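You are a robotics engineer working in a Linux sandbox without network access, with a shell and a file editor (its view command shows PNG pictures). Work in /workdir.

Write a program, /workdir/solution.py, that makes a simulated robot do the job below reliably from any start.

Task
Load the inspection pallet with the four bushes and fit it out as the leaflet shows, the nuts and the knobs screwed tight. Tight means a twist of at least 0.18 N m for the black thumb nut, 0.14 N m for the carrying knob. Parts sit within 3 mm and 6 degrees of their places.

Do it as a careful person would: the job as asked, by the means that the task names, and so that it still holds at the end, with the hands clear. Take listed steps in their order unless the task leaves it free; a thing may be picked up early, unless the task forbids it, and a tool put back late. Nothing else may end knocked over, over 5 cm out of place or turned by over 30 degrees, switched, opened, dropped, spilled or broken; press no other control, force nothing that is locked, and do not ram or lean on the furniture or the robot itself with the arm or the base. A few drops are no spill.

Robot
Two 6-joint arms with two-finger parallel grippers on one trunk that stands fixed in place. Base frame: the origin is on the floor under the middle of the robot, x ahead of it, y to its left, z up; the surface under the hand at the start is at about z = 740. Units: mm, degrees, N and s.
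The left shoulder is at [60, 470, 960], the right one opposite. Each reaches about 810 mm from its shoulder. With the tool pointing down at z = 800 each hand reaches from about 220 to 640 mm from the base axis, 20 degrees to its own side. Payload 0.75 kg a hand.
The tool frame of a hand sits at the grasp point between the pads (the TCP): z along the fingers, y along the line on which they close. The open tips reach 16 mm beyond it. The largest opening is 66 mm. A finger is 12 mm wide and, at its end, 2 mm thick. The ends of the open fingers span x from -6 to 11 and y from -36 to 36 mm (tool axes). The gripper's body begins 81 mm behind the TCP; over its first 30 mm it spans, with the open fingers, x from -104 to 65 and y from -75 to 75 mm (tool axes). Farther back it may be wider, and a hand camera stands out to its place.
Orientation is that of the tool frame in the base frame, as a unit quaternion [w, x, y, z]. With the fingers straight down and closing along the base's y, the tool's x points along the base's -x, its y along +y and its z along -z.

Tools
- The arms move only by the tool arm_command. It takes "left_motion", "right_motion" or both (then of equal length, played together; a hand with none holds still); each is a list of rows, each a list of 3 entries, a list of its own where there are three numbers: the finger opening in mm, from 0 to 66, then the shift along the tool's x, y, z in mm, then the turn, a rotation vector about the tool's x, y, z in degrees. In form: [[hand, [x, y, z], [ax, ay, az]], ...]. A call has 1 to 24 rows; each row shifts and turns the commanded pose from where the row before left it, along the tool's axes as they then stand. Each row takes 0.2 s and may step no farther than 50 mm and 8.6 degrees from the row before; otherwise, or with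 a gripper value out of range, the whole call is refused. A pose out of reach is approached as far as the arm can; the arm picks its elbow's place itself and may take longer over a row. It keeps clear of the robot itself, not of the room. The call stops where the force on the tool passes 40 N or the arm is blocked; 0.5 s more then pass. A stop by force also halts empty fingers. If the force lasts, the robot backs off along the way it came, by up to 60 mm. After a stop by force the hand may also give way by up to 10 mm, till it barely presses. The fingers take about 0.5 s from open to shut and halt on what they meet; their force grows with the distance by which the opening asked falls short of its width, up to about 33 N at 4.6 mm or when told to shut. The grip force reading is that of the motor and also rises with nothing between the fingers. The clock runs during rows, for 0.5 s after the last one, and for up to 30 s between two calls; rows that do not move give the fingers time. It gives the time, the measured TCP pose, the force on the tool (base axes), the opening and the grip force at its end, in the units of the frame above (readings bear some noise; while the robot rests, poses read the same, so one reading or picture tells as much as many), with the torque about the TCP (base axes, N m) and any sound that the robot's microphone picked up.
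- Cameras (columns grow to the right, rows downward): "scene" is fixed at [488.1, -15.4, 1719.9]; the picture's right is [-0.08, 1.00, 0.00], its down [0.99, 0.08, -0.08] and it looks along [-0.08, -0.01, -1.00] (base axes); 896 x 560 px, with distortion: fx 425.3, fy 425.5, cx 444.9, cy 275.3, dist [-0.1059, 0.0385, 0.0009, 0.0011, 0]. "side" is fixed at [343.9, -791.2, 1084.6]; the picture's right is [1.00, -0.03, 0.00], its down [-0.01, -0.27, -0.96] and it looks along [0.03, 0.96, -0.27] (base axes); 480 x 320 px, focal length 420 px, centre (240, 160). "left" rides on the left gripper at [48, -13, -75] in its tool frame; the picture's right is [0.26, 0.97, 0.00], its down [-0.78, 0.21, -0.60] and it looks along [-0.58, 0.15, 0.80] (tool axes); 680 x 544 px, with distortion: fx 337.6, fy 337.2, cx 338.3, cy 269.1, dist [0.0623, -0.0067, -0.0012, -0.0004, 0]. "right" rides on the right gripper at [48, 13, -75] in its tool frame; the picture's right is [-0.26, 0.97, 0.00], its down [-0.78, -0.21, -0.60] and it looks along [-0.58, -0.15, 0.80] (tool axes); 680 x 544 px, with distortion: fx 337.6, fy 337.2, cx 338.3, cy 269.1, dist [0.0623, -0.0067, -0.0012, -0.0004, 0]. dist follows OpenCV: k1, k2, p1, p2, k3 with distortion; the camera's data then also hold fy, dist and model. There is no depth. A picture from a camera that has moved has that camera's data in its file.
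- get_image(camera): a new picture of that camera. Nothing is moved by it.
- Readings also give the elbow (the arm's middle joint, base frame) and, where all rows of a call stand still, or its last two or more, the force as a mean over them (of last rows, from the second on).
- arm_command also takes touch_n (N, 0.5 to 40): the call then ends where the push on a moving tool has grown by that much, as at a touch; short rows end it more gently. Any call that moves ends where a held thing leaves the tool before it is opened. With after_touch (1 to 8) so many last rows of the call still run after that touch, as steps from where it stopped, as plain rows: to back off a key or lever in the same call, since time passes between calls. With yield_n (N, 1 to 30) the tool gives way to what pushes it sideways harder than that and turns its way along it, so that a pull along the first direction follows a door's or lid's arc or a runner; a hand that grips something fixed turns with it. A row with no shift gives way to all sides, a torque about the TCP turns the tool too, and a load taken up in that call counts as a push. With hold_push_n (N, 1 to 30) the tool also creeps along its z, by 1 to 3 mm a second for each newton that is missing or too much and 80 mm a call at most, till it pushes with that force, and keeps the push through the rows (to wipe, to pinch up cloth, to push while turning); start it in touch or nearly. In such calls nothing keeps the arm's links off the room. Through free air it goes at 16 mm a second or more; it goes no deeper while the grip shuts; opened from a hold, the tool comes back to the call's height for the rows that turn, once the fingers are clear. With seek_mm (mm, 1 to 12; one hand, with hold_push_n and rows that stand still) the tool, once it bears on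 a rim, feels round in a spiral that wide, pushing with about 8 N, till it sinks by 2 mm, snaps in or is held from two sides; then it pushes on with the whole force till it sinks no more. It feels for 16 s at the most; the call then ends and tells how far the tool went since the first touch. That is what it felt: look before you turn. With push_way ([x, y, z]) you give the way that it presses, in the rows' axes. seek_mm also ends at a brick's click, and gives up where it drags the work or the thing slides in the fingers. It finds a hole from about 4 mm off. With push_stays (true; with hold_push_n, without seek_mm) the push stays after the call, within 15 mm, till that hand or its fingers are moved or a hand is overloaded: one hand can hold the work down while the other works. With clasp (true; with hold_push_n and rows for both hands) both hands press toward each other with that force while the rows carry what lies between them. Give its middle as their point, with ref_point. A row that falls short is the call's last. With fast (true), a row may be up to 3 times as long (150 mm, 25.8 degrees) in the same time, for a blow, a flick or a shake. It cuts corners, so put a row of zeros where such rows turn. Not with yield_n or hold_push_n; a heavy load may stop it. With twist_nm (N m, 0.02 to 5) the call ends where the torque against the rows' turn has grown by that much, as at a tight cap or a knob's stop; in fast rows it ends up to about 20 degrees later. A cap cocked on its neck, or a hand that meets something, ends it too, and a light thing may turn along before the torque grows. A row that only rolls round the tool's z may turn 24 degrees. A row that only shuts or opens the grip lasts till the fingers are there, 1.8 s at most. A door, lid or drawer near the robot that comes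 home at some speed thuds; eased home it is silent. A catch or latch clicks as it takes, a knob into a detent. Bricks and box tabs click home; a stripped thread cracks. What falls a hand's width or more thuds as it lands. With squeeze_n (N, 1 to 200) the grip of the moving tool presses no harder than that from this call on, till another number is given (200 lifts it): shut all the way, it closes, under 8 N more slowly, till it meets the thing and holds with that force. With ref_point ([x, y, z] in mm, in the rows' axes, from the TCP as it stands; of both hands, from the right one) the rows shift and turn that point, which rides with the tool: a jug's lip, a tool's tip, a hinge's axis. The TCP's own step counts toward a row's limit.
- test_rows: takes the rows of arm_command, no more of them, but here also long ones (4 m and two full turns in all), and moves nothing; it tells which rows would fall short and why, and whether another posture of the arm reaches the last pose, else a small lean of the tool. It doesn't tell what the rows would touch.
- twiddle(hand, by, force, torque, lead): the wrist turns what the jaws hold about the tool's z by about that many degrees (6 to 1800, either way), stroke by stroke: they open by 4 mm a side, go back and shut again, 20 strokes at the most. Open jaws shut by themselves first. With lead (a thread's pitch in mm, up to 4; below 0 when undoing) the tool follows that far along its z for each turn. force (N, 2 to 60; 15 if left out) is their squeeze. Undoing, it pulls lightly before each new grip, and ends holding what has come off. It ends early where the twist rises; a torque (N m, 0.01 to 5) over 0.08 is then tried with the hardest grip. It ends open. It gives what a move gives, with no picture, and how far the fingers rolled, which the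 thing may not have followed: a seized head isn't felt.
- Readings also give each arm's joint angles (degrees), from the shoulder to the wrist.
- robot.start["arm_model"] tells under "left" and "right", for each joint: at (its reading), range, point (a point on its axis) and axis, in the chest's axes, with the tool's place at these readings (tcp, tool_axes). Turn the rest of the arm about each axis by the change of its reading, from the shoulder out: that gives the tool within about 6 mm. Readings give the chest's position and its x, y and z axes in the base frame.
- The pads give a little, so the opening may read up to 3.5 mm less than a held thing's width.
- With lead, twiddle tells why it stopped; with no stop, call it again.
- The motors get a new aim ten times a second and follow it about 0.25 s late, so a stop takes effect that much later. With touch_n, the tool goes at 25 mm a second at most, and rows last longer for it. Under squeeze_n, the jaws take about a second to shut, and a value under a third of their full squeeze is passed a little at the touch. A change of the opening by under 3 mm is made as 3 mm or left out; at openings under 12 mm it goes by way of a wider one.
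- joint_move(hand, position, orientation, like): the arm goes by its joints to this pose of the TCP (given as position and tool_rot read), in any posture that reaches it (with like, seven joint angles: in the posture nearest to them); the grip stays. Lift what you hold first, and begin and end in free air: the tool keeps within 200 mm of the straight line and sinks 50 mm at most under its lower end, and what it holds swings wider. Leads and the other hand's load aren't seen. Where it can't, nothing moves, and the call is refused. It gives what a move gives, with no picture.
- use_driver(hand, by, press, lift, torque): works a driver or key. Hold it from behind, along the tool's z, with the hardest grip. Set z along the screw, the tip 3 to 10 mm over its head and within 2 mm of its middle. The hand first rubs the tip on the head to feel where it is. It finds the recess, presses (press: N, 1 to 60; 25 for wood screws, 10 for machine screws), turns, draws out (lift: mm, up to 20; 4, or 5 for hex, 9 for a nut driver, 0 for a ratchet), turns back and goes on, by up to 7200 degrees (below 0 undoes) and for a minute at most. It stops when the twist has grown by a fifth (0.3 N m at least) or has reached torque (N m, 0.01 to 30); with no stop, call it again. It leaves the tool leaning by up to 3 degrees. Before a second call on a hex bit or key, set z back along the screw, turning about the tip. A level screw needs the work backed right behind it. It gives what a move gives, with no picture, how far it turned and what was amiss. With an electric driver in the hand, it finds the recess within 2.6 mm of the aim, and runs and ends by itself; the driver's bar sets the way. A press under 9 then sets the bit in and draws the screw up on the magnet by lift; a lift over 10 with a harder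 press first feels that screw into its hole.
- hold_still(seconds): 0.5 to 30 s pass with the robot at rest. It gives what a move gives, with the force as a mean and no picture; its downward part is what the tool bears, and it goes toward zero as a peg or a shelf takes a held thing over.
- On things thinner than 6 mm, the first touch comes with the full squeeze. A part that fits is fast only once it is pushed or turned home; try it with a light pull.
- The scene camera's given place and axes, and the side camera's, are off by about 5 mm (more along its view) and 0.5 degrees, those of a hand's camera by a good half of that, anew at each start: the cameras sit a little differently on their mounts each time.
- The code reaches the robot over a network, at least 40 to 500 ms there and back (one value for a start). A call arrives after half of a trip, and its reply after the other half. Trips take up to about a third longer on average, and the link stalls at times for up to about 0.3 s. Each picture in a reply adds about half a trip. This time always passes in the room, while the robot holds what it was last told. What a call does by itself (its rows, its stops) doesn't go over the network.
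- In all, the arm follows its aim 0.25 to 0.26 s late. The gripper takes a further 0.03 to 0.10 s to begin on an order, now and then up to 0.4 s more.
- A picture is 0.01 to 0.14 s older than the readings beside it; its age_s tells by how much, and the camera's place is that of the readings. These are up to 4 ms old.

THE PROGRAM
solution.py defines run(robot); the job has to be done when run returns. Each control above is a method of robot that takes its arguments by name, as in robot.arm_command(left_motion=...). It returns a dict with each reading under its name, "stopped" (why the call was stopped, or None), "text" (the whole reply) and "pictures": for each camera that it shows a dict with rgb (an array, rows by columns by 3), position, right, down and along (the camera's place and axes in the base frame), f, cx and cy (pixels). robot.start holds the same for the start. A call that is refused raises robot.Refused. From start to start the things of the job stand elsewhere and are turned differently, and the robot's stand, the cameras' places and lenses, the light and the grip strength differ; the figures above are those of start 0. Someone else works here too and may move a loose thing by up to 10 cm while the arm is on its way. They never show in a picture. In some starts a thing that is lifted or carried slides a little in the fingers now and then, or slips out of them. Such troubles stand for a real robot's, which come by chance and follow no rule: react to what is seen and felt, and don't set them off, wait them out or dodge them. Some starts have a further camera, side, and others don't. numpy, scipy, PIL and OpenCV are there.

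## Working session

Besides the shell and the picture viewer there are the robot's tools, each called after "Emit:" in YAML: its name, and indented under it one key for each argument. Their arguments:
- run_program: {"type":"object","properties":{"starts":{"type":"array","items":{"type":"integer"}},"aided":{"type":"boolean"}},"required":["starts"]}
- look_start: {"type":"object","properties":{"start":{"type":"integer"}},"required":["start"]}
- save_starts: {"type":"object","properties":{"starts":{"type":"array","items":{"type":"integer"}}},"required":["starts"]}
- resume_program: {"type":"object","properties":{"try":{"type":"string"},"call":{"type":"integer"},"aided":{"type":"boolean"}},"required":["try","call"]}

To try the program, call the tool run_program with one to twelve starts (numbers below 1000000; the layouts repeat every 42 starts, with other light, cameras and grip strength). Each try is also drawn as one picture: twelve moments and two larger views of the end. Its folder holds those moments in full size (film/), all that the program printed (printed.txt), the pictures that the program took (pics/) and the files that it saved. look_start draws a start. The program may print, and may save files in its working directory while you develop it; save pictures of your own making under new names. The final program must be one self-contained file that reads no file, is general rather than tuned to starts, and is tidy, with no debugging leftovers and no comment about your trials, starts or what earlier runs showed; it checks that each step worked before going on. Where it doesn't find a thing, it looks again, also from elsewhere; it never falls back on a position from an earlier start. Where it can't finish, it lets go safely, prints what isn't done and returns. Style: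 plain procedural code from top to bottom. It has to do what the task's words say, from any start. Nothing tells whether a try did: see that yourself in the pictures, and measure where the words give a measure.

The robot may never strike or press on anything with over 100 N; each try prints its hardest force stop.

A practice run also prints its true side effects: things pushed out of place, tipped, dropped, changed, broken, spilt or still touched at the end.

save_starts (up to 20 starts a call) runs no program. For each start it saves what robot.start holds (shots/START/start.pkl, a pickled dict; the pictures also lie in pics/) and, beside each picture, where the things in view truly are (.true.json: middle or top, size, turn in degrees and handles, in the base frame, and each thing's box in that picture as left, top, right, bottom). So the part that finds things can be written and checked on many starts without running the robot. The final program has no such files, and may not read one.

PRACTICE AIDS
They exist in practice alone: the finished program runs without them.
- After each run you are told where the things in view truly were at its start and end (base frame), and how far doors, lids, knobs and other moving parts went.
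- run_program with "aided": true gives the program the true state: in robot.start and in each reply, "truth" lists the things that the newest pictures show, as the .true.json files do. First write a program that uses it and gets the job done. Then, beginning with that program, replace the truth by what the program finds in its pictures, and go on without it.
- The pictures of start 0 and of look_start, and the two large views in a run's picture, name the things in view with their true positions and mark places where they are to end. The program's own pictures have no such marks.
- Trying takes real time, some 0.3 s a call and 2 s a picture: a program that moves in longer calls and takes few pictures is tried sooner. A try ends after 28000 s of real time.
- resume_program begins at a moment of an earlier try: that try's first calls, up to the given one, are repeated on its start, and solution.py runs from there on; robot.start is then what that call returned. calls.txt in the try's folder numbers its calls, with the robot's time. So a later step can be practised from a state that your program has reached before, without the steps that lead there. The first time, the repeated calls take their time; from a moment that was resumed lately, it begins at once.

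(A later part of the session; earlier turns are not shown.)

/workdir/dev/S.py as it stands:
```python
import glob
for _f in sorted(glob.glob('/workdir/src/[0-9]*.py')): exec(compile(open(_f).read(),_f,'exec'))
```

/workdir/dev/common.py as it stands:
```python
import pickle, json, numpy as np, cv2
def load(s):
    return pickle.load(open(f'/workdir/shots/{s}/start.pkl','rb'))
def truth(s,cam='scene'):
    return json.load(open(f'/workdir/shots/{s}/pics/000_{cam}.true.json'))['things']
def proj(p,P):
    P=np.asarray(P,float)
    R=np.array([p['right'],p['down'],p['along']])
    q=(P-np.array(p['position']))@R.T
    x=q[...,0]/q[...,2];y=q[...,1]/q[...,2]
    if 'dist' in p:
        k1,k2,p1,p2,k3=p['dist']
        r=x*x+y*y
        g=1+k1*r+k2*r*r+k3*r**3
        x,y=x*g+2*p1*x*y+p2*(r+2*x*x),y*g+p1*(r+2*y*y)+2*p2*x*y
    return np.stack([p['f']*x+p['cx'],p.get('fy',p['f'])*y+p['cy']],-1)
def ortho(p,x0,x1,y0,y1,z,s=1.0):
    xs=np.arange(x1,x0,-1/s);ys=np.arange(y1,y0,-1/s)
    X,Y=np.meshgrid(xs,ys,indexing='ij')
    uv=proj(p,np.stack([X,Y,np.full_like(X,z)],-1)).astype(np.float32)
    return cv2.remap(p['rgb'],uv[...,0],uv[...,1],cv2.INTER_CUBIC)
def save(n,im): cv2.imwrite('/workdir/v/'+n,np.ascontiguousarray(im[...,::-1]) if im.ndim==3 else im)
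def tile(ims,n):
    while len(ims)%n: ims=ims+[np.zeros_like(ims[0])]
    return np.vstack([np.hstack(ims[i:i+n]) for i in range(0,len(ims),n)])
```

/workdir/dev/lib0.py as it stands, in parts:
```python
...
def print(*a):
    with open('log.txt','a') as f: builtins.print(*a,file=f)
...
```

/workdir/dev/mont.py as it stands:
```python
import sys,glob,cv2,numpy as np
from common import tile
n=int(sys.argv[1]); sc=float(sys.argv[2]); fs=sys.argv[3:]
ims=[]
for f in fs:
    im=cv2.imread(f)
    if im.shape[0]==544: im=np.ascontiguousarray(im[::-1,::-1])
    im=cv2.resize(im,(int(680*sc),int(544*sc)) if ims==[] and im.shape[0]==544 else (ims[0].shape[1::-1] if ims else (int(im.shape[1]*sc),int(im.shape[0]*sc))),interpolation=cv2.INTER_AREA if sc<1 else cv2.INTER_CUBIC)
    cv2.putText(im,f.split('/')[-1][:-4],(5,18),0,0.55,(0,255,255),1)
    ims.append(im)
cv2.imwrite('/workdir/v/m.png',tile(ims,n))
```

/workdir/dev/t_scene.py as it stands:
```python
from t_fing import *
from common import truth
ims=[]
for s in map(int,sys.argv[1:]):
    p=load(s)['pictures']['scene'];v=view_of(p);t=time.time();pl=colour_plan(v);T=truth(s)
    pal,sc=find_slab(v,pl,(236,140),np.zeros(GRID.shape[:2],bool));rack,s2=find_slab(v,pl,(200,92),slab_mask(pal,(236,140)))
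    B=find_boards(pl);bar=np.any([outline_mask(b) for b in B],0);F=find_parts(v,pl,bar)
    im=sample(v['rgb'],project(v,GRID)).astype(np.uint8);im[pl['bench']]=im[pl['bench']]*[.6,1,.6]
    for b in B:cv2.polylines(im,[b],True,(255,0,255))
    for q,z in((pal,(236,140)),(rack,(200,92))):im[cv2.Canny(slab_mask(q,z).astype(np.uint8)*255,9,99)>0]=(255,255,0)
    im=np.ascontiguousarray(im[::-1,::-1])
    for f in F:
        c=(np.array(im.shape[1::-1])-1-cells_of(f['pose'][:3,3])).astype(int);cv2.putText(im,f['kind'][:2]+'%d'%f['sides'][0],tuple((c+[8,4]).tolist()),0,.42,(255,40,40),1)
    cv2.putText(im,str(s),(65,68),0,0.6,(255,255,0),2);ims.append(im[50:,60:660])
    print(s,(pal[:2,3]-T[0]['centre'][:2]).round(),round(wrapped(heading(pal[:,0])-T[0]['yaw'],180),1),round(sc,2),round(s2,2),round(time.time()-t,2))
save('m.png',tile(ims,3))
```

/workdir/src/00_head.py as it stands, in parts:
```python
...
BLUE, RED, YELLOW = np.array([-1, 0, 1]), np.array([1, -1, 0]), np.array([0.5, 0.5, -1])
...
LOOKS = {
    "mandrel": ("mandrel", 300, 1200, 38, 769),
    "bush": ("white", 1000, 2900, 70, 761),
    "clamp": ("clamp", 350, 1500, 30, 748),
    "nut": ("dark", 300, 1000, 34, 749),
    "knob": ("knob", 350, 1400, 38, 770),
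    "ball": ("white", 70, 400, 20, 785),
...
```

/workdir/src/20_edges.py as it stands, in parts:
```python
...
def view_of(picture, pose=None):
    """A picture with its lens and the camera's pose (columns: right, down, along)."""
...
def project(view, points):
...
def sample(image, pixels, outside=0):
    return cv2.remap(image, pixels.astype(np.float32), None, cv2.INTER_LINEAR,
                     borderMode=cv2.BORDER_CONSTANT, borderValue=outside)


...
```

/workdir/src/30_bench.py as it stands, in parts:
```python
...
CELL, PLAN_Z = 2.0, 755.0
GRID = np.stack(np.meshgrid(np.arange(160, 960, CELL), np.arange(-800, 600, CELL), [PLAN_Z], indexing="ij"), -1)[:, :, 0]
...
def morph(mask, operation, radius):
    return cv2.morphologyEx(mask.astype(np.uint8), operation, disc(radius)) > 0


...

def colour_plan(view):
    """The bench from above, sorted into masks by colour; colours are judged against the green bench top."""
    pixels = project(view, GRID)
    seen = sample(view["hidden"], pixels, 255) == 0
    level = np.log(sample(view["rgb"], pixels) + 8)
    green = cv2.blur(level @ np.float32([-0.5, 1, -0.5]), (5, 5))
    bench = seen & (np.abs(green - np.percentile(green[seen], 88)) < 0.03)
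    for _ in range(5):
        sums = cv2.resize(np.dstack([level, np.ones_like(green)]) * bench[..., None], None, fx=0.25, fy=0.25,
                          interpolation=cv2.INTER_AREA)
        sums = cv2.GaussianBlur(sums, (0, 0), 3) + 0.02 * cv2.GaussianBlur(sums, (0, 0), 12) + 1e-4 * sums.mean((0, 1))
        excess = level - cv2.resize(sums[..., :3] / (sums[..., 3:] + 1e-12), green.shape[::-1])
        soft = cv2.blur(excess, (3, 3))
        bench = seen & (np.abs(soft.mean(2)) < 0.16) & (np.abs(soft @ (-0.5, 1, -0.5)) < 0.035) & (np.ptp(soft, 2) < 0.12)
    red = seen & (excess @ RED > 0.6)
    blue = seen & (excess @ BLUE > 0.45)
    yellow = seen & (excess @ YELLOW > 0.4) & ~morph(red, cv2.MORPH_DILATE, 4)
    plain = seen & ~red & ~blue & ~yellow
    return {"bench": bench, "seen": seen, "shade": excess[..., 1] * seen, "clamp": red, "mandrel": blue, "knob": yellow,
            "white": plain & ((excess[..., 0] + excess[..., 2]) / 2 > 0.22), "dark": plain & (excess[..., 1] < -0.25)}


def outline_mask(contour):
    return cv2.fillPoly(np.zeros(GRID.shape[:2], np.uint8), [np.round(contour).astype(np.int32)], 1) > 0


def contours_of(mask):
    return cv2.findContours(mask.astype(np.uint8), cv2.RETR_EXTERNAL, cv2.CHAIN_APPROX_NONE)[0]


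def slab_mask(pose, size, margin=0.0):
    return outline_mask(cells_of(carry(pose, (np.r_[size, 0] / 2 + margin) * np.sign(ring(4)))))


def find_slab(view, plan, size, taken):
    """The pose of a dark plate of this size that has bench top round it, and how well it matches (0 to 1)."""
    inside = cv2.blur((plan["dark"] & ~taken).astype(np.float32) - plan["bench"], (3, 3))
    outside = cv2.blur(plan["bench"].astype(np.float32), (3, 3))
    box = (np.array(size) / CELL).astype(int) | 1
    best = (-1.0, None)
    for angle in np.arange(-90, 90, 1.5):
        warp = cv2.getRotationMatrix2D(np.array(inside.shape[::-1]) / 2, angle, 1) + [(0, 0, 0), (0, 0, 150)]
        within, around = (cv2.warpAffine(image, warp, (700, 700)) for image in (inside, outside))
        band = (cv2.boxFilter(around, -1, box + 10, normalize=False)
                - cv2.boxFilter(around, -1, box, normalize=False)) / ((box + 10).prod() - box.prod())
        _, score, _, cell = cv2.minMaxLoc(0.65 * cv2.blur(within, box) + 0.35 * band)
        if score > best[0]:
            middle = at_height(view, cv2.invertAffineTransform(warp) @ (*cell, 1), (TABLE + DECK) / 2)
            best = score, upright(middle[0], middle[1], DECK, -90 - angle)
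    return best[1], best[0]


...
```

View /workdir/v/m.png

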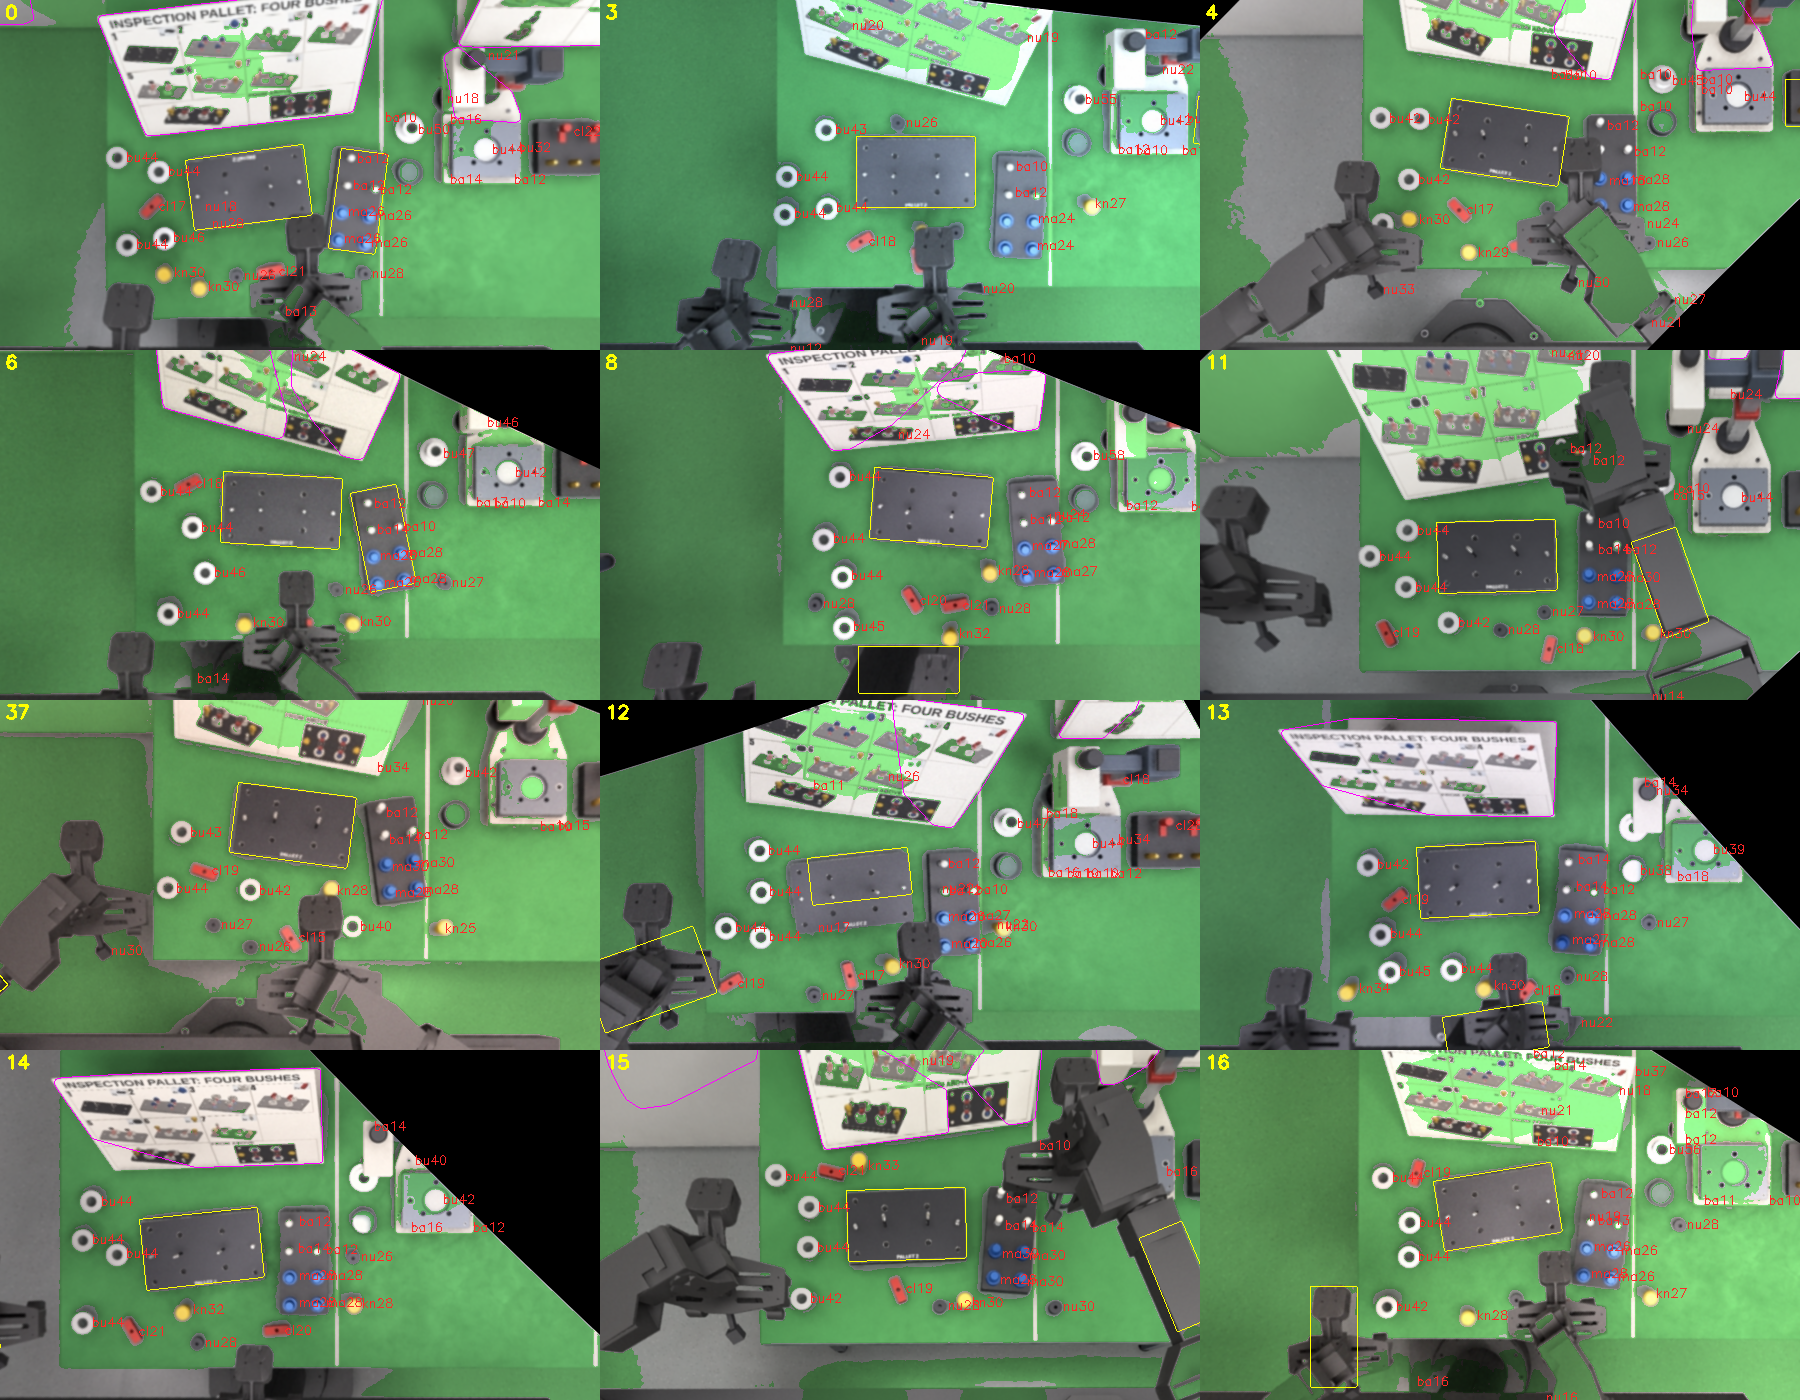

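```bash
cd /workdir/dev; cat > a.py <<'E'
from t_fing import *
from common import truth
ims=[]
for s in (0,3,8,12,13,37):
    p=load(s)['pictures']['scene'];v=view_of(p);level=np.log(sample(v['rgb'],project(v,GRID))+8)
    g=cv2.blur(level@np.float32([-.5,1,-.5]),(3,3));print(s,np.percentile(g,[10,30,50,70,80,88,95,99]).round(3)*100)
    ims.append(cv2.applyColorMap(np.clip((g+.1)*900,0,255).astype(np.uint8),cv2.COLORMAP_JET)[::-1,::-1,::-1][50:,60:660])
save('m.png',cv2.resize(tile(ims,3),None,fx=.75,fy=.75,interpolation=cv2.INTER_AREA))
E
python3 a.py
```

```text
0 [-2.3 -0.5  0.1  3.6  4.2  4.7  5.5  6.2]
3 [-0.1  1.3  1.9  3.   5.7  6.1  6.6  7.3]
8 [-3.  -1.9 -1.4  0.   2.3  2.8  3.4  4.3]
12 [-3.5 -1.2  0.   2.4  3.1  3.5  4.   4.8]
13 [-4.1 -2.8 -1.3  0.5  1.5  2.   2.7  3.4]
37 [-4.2 -2.5 -1.8  0.9  2.5  2.8  3.4  4. ]
```

View /workdir/v/m.png

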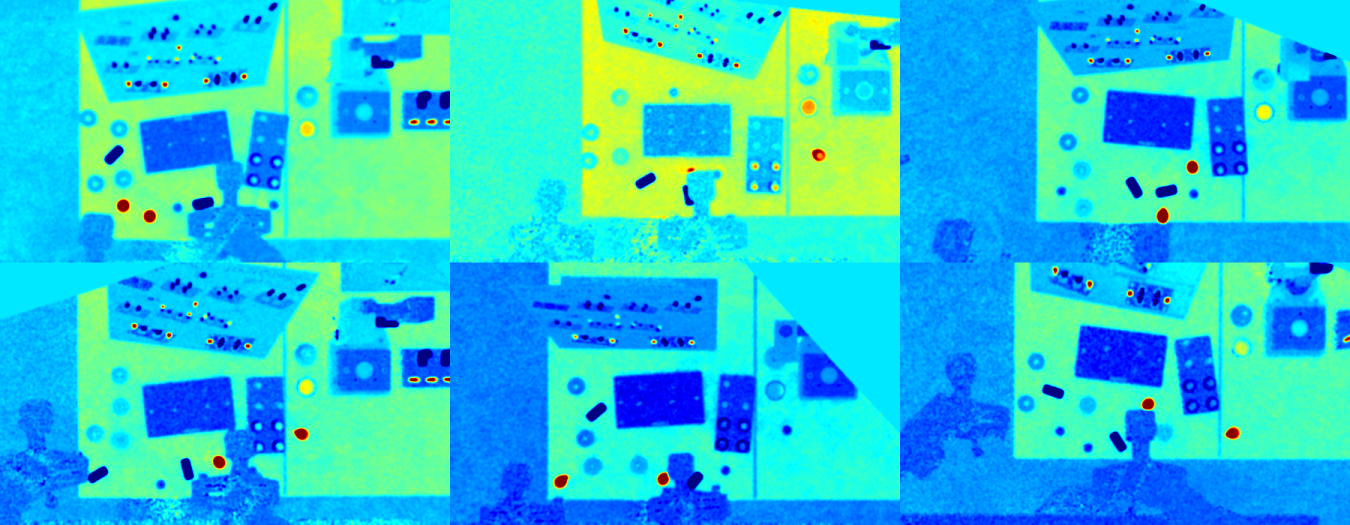

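```bash
cd /workdir; python3 - <<'E'
p='/workdir/src/30_bench.py';s=open(p).read()
a=s.index('def colour_plan');b=s.index('def outline_mask')
s=s[:a]+'''def colour_plan(view):
    """The bench from above, sorted into masks by colour; colours are judged against the green bench top."""
    pixels = project(view, GRID)
    seen = morph(sample(view["hidden"], pixels, 255) == 0, cv2.MORPH_ERODE, 4)
    level = np.log(sample(view["rgb"], pixels) + 8)
    tint = cv2.blur(level @ (-0.5, 1, -0.5), (3, 3))
    tint -= np.percentile(cv2.medianBlur(tint.astype(np.float32), 5)[seen], 88)
    bench = morph(seen & (np.abs(tint) < 0.02), cv2.MORPH_OPEN, 8)
    for _ in range(2):
        sums = cv2.resize(np.dstack([level, np.ones_like(tint)]) * bench[..., None], None, fx=0.25, fy=0.25,
                          interpolation=cv2.INTER_AREA)
        sums = cv2.GaussianBlur(sums, (0, 0), 5) + 0.05 * cv2.GaussianBlur(sums, (0, 0), 15) + 1e-3 * sums.mean((0, 1))
        excess = level - cv2.resize(sums[..., :3] / (sums[..., 3:] + 1e-12), tint.shape[::-1])
        bench = morph(seen & (np.abs(tint) < 0.025) & (np.abs(excess[..., 1] + 0.1) < 0.3), cv2.MORPH_OPEN, 4)
    red = seen & (excess @ RED > 0.5)
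    blue = seen & (excess @ BLUE > 0.35)
    yellow = seen & (excess @ YELLOW > 0.3) & (tint > 0.03)
    plain = seen & ~red & ~blue & ~yellow
    return {"bench": bench, "seen": seen, "shade": excess.mean(2) * seen, "red": red, "blue": blue, "yellow": yellow,
            "white": plain & (excess[..., 0] > 0.2), "dark": plain & (tint + 0.04 * excess[..., 1] < -0.05) & (excess[..., 1] < 0)}


'''+s[b:]
a=s.index('def find_slab');b=s.index('    outside = cv2.blur')
s=s[:a]+'''def bench_top(plan):
    """The bench with all that stands on it."""
    wide = [c for c in contours_of(morph(plan["bench"], cv2.MORPH_CLOSE, 14)) if cv2.contourArea(c) * CELL ** 2 > 30000]
    return outline_mask(cv2.convexHull(np.vstack(wide))) if wide else plan["bench"]


def find_slab(view, plan, size, matter):
    """The pose of a plate of this size that has bench top round it, and how well it matches (up to 1)."""
    inside = cv2.blur(matter.astype(np.float32) - plan["bench"], (3, 3))
'''+s[b:]
open(p,'w').write(s)
p='/workdir/src/00_head.py';s=open(p).read()
s=s.replace('("mandrel", 300','("blue", 300').replace('("clamp", 350','("red", 350').replace('("knob", 350','("yellow", 350')
open(p,'w').write(s)
p='/workdir/dev/t_scene.py';s=open(p).read()
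s=s.replace("pal,sc=find_slab(v,pl,(236,140),np.zeros(GRID.shape[:2],bool));rack,s2=find_slab(v,pl,(200,92),slab_mask(pal,(236,140)))","top=bench_top(pl);pal,sc=find_slab(v,pl,(236,140),pl['dark']&top);rack,s2=find_slab(v,pl,(200,92),(pl['dark']+2.*pl['blue'])*(top&~slab_mask(pal,(236,140))))").replace("for b in B],0)","for b in B]+[~morph(top,cv2.MORPH_DILATE,20)],0)")
open(p,'w').write(s)
E
cd dev; python3 t_scene.py 0 3 4 6 8 11 37 12 13 14 15 16
```

```text
0 [-5.  1.] 1.0 0.86 0.85 1.18
3 [ 2. 11.] 0.0 0.9 0.85 1.18
4 [ -1. -11.] 0.0 0.9 0.84 1.15
6 [-1. -1.] 0.5 0.91 0.92 1.1
8 [-11.  -0.] 0.5 0.86 0.89 1.1
11 [-5. -1.] 0.5 0.92 0.88 1.11
37 [15.  6.] -0.5 0.92 0.91 1.11
12 [6. 2.] 0.0 0.86 0.83 1.12
13 [-2.  6.] -1.0 0.84 0.86 1.12
14 [-3. -4.] 0.0 0.85 0.86 1.11
15 [ 3. -6.] 1.0 0.91 0.9 1.1
16 [3. 1.] 0.0 0.89 0.89 1.1
```

View /workdir/v/m.png

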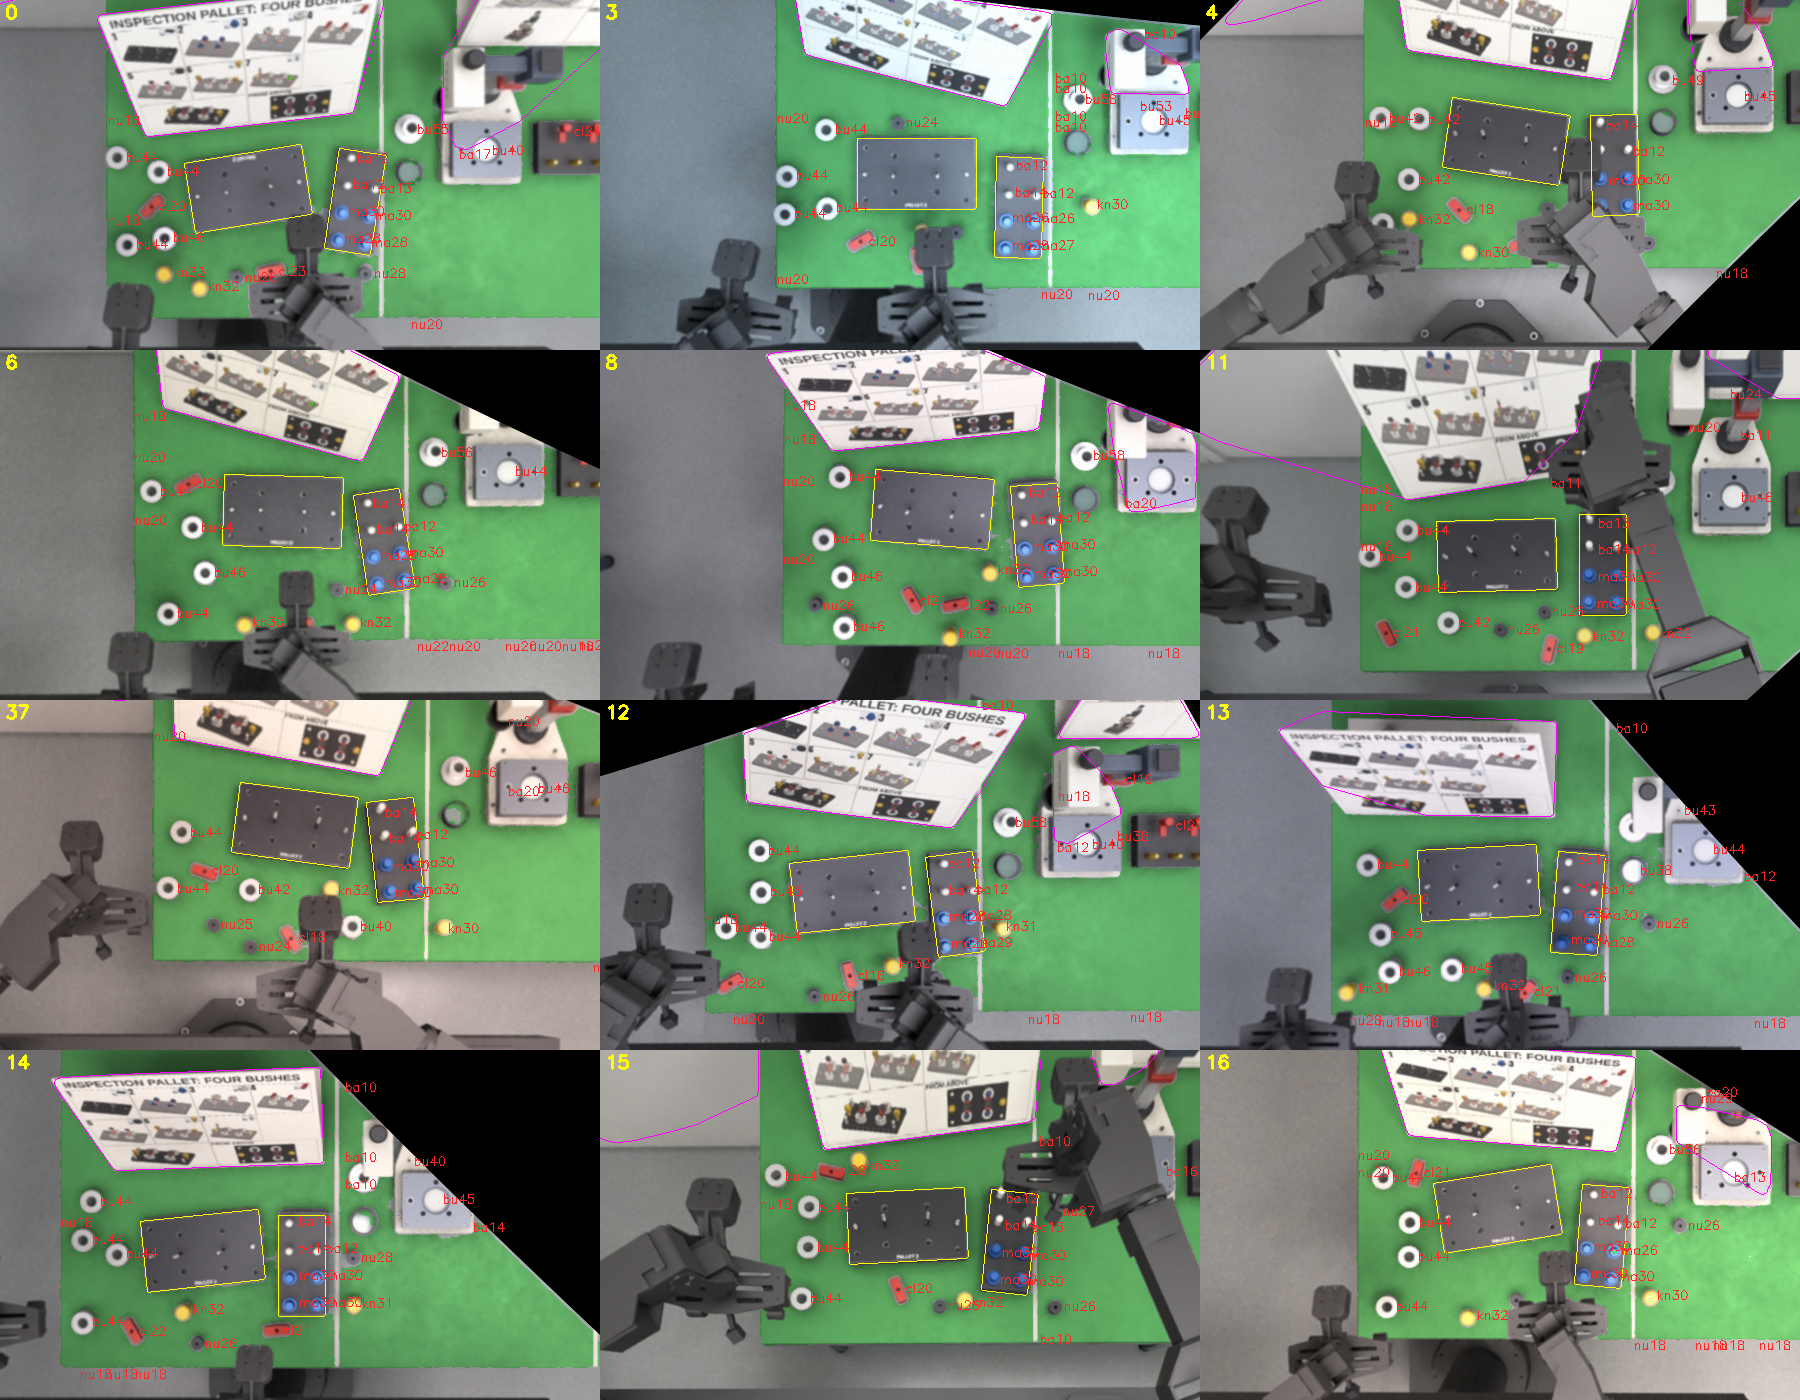

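```bash
cd /workdir/dev; python3 mont.py 3 1.1 ../shots/{9,14,27}/pics/000_side.png; python3 - <<'E'
from common import *
d=load(9);print([(j['range']) for j in d['arm_model']['right']['joints']] if 'joints' in d['arm_model']['right'] else d['arm_model']['right'])
for s in (1,3,5,8,9,13,14):print(s,np.round(load(s)['pictures']['scene']['position']))
E
```

```text
{'at': [60.28, 13.45, 0.0, 72.51, 0.21, 95.01, 59.99], 'range': [[-175.0, 175.0], [-104.0, 70.0], [0.0, 0.0], [2.0, 178.0], [-175.0, 175.0], [-105.0, 126.0], [-175.0, 175.0]], 'point': [[60.0, -470.0, -48.1], [60.0, -470.0, 0.0], [60.0, -470.0, 0.0], [123.3, -359.1, 277.9], [222.2, -185.8, 292.0], [271.7, -99.2, 299.1], [270.4, -100.5, 194.3]], 'axis': [[0.0, 0.0, 1.0], [-0.8685, 0.4957, 0.0], [0.0, 0.0, 0.0], [-0.8685, 0.4957, 0.0], [0.4945, 0.8663, 0.0705], [-0.8686, 0.4955, 0.0037], [-0.0117, -0.0129, -0.9998]], 'slides': [False, False, False, False, False, False, False], 'tcp': [269.4, -101.8, 99.3], 'tool_axes': [[-0.9999, -0.0045, 0.0109], [-0.0046, 0.9999, -0.0129], [-0.0109, -0.0129, -0.9999]]}
1 [  86. -205. 2064.]
3 [ 613. -192. 1743.]
5 [  43. -192. 2094.]
8 [ 708. -275. 1673.]
9 [  76.  -55. 2099.]
13 [ 717. -364. 2038.]
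14 [ 650. -216. 2018.]
```

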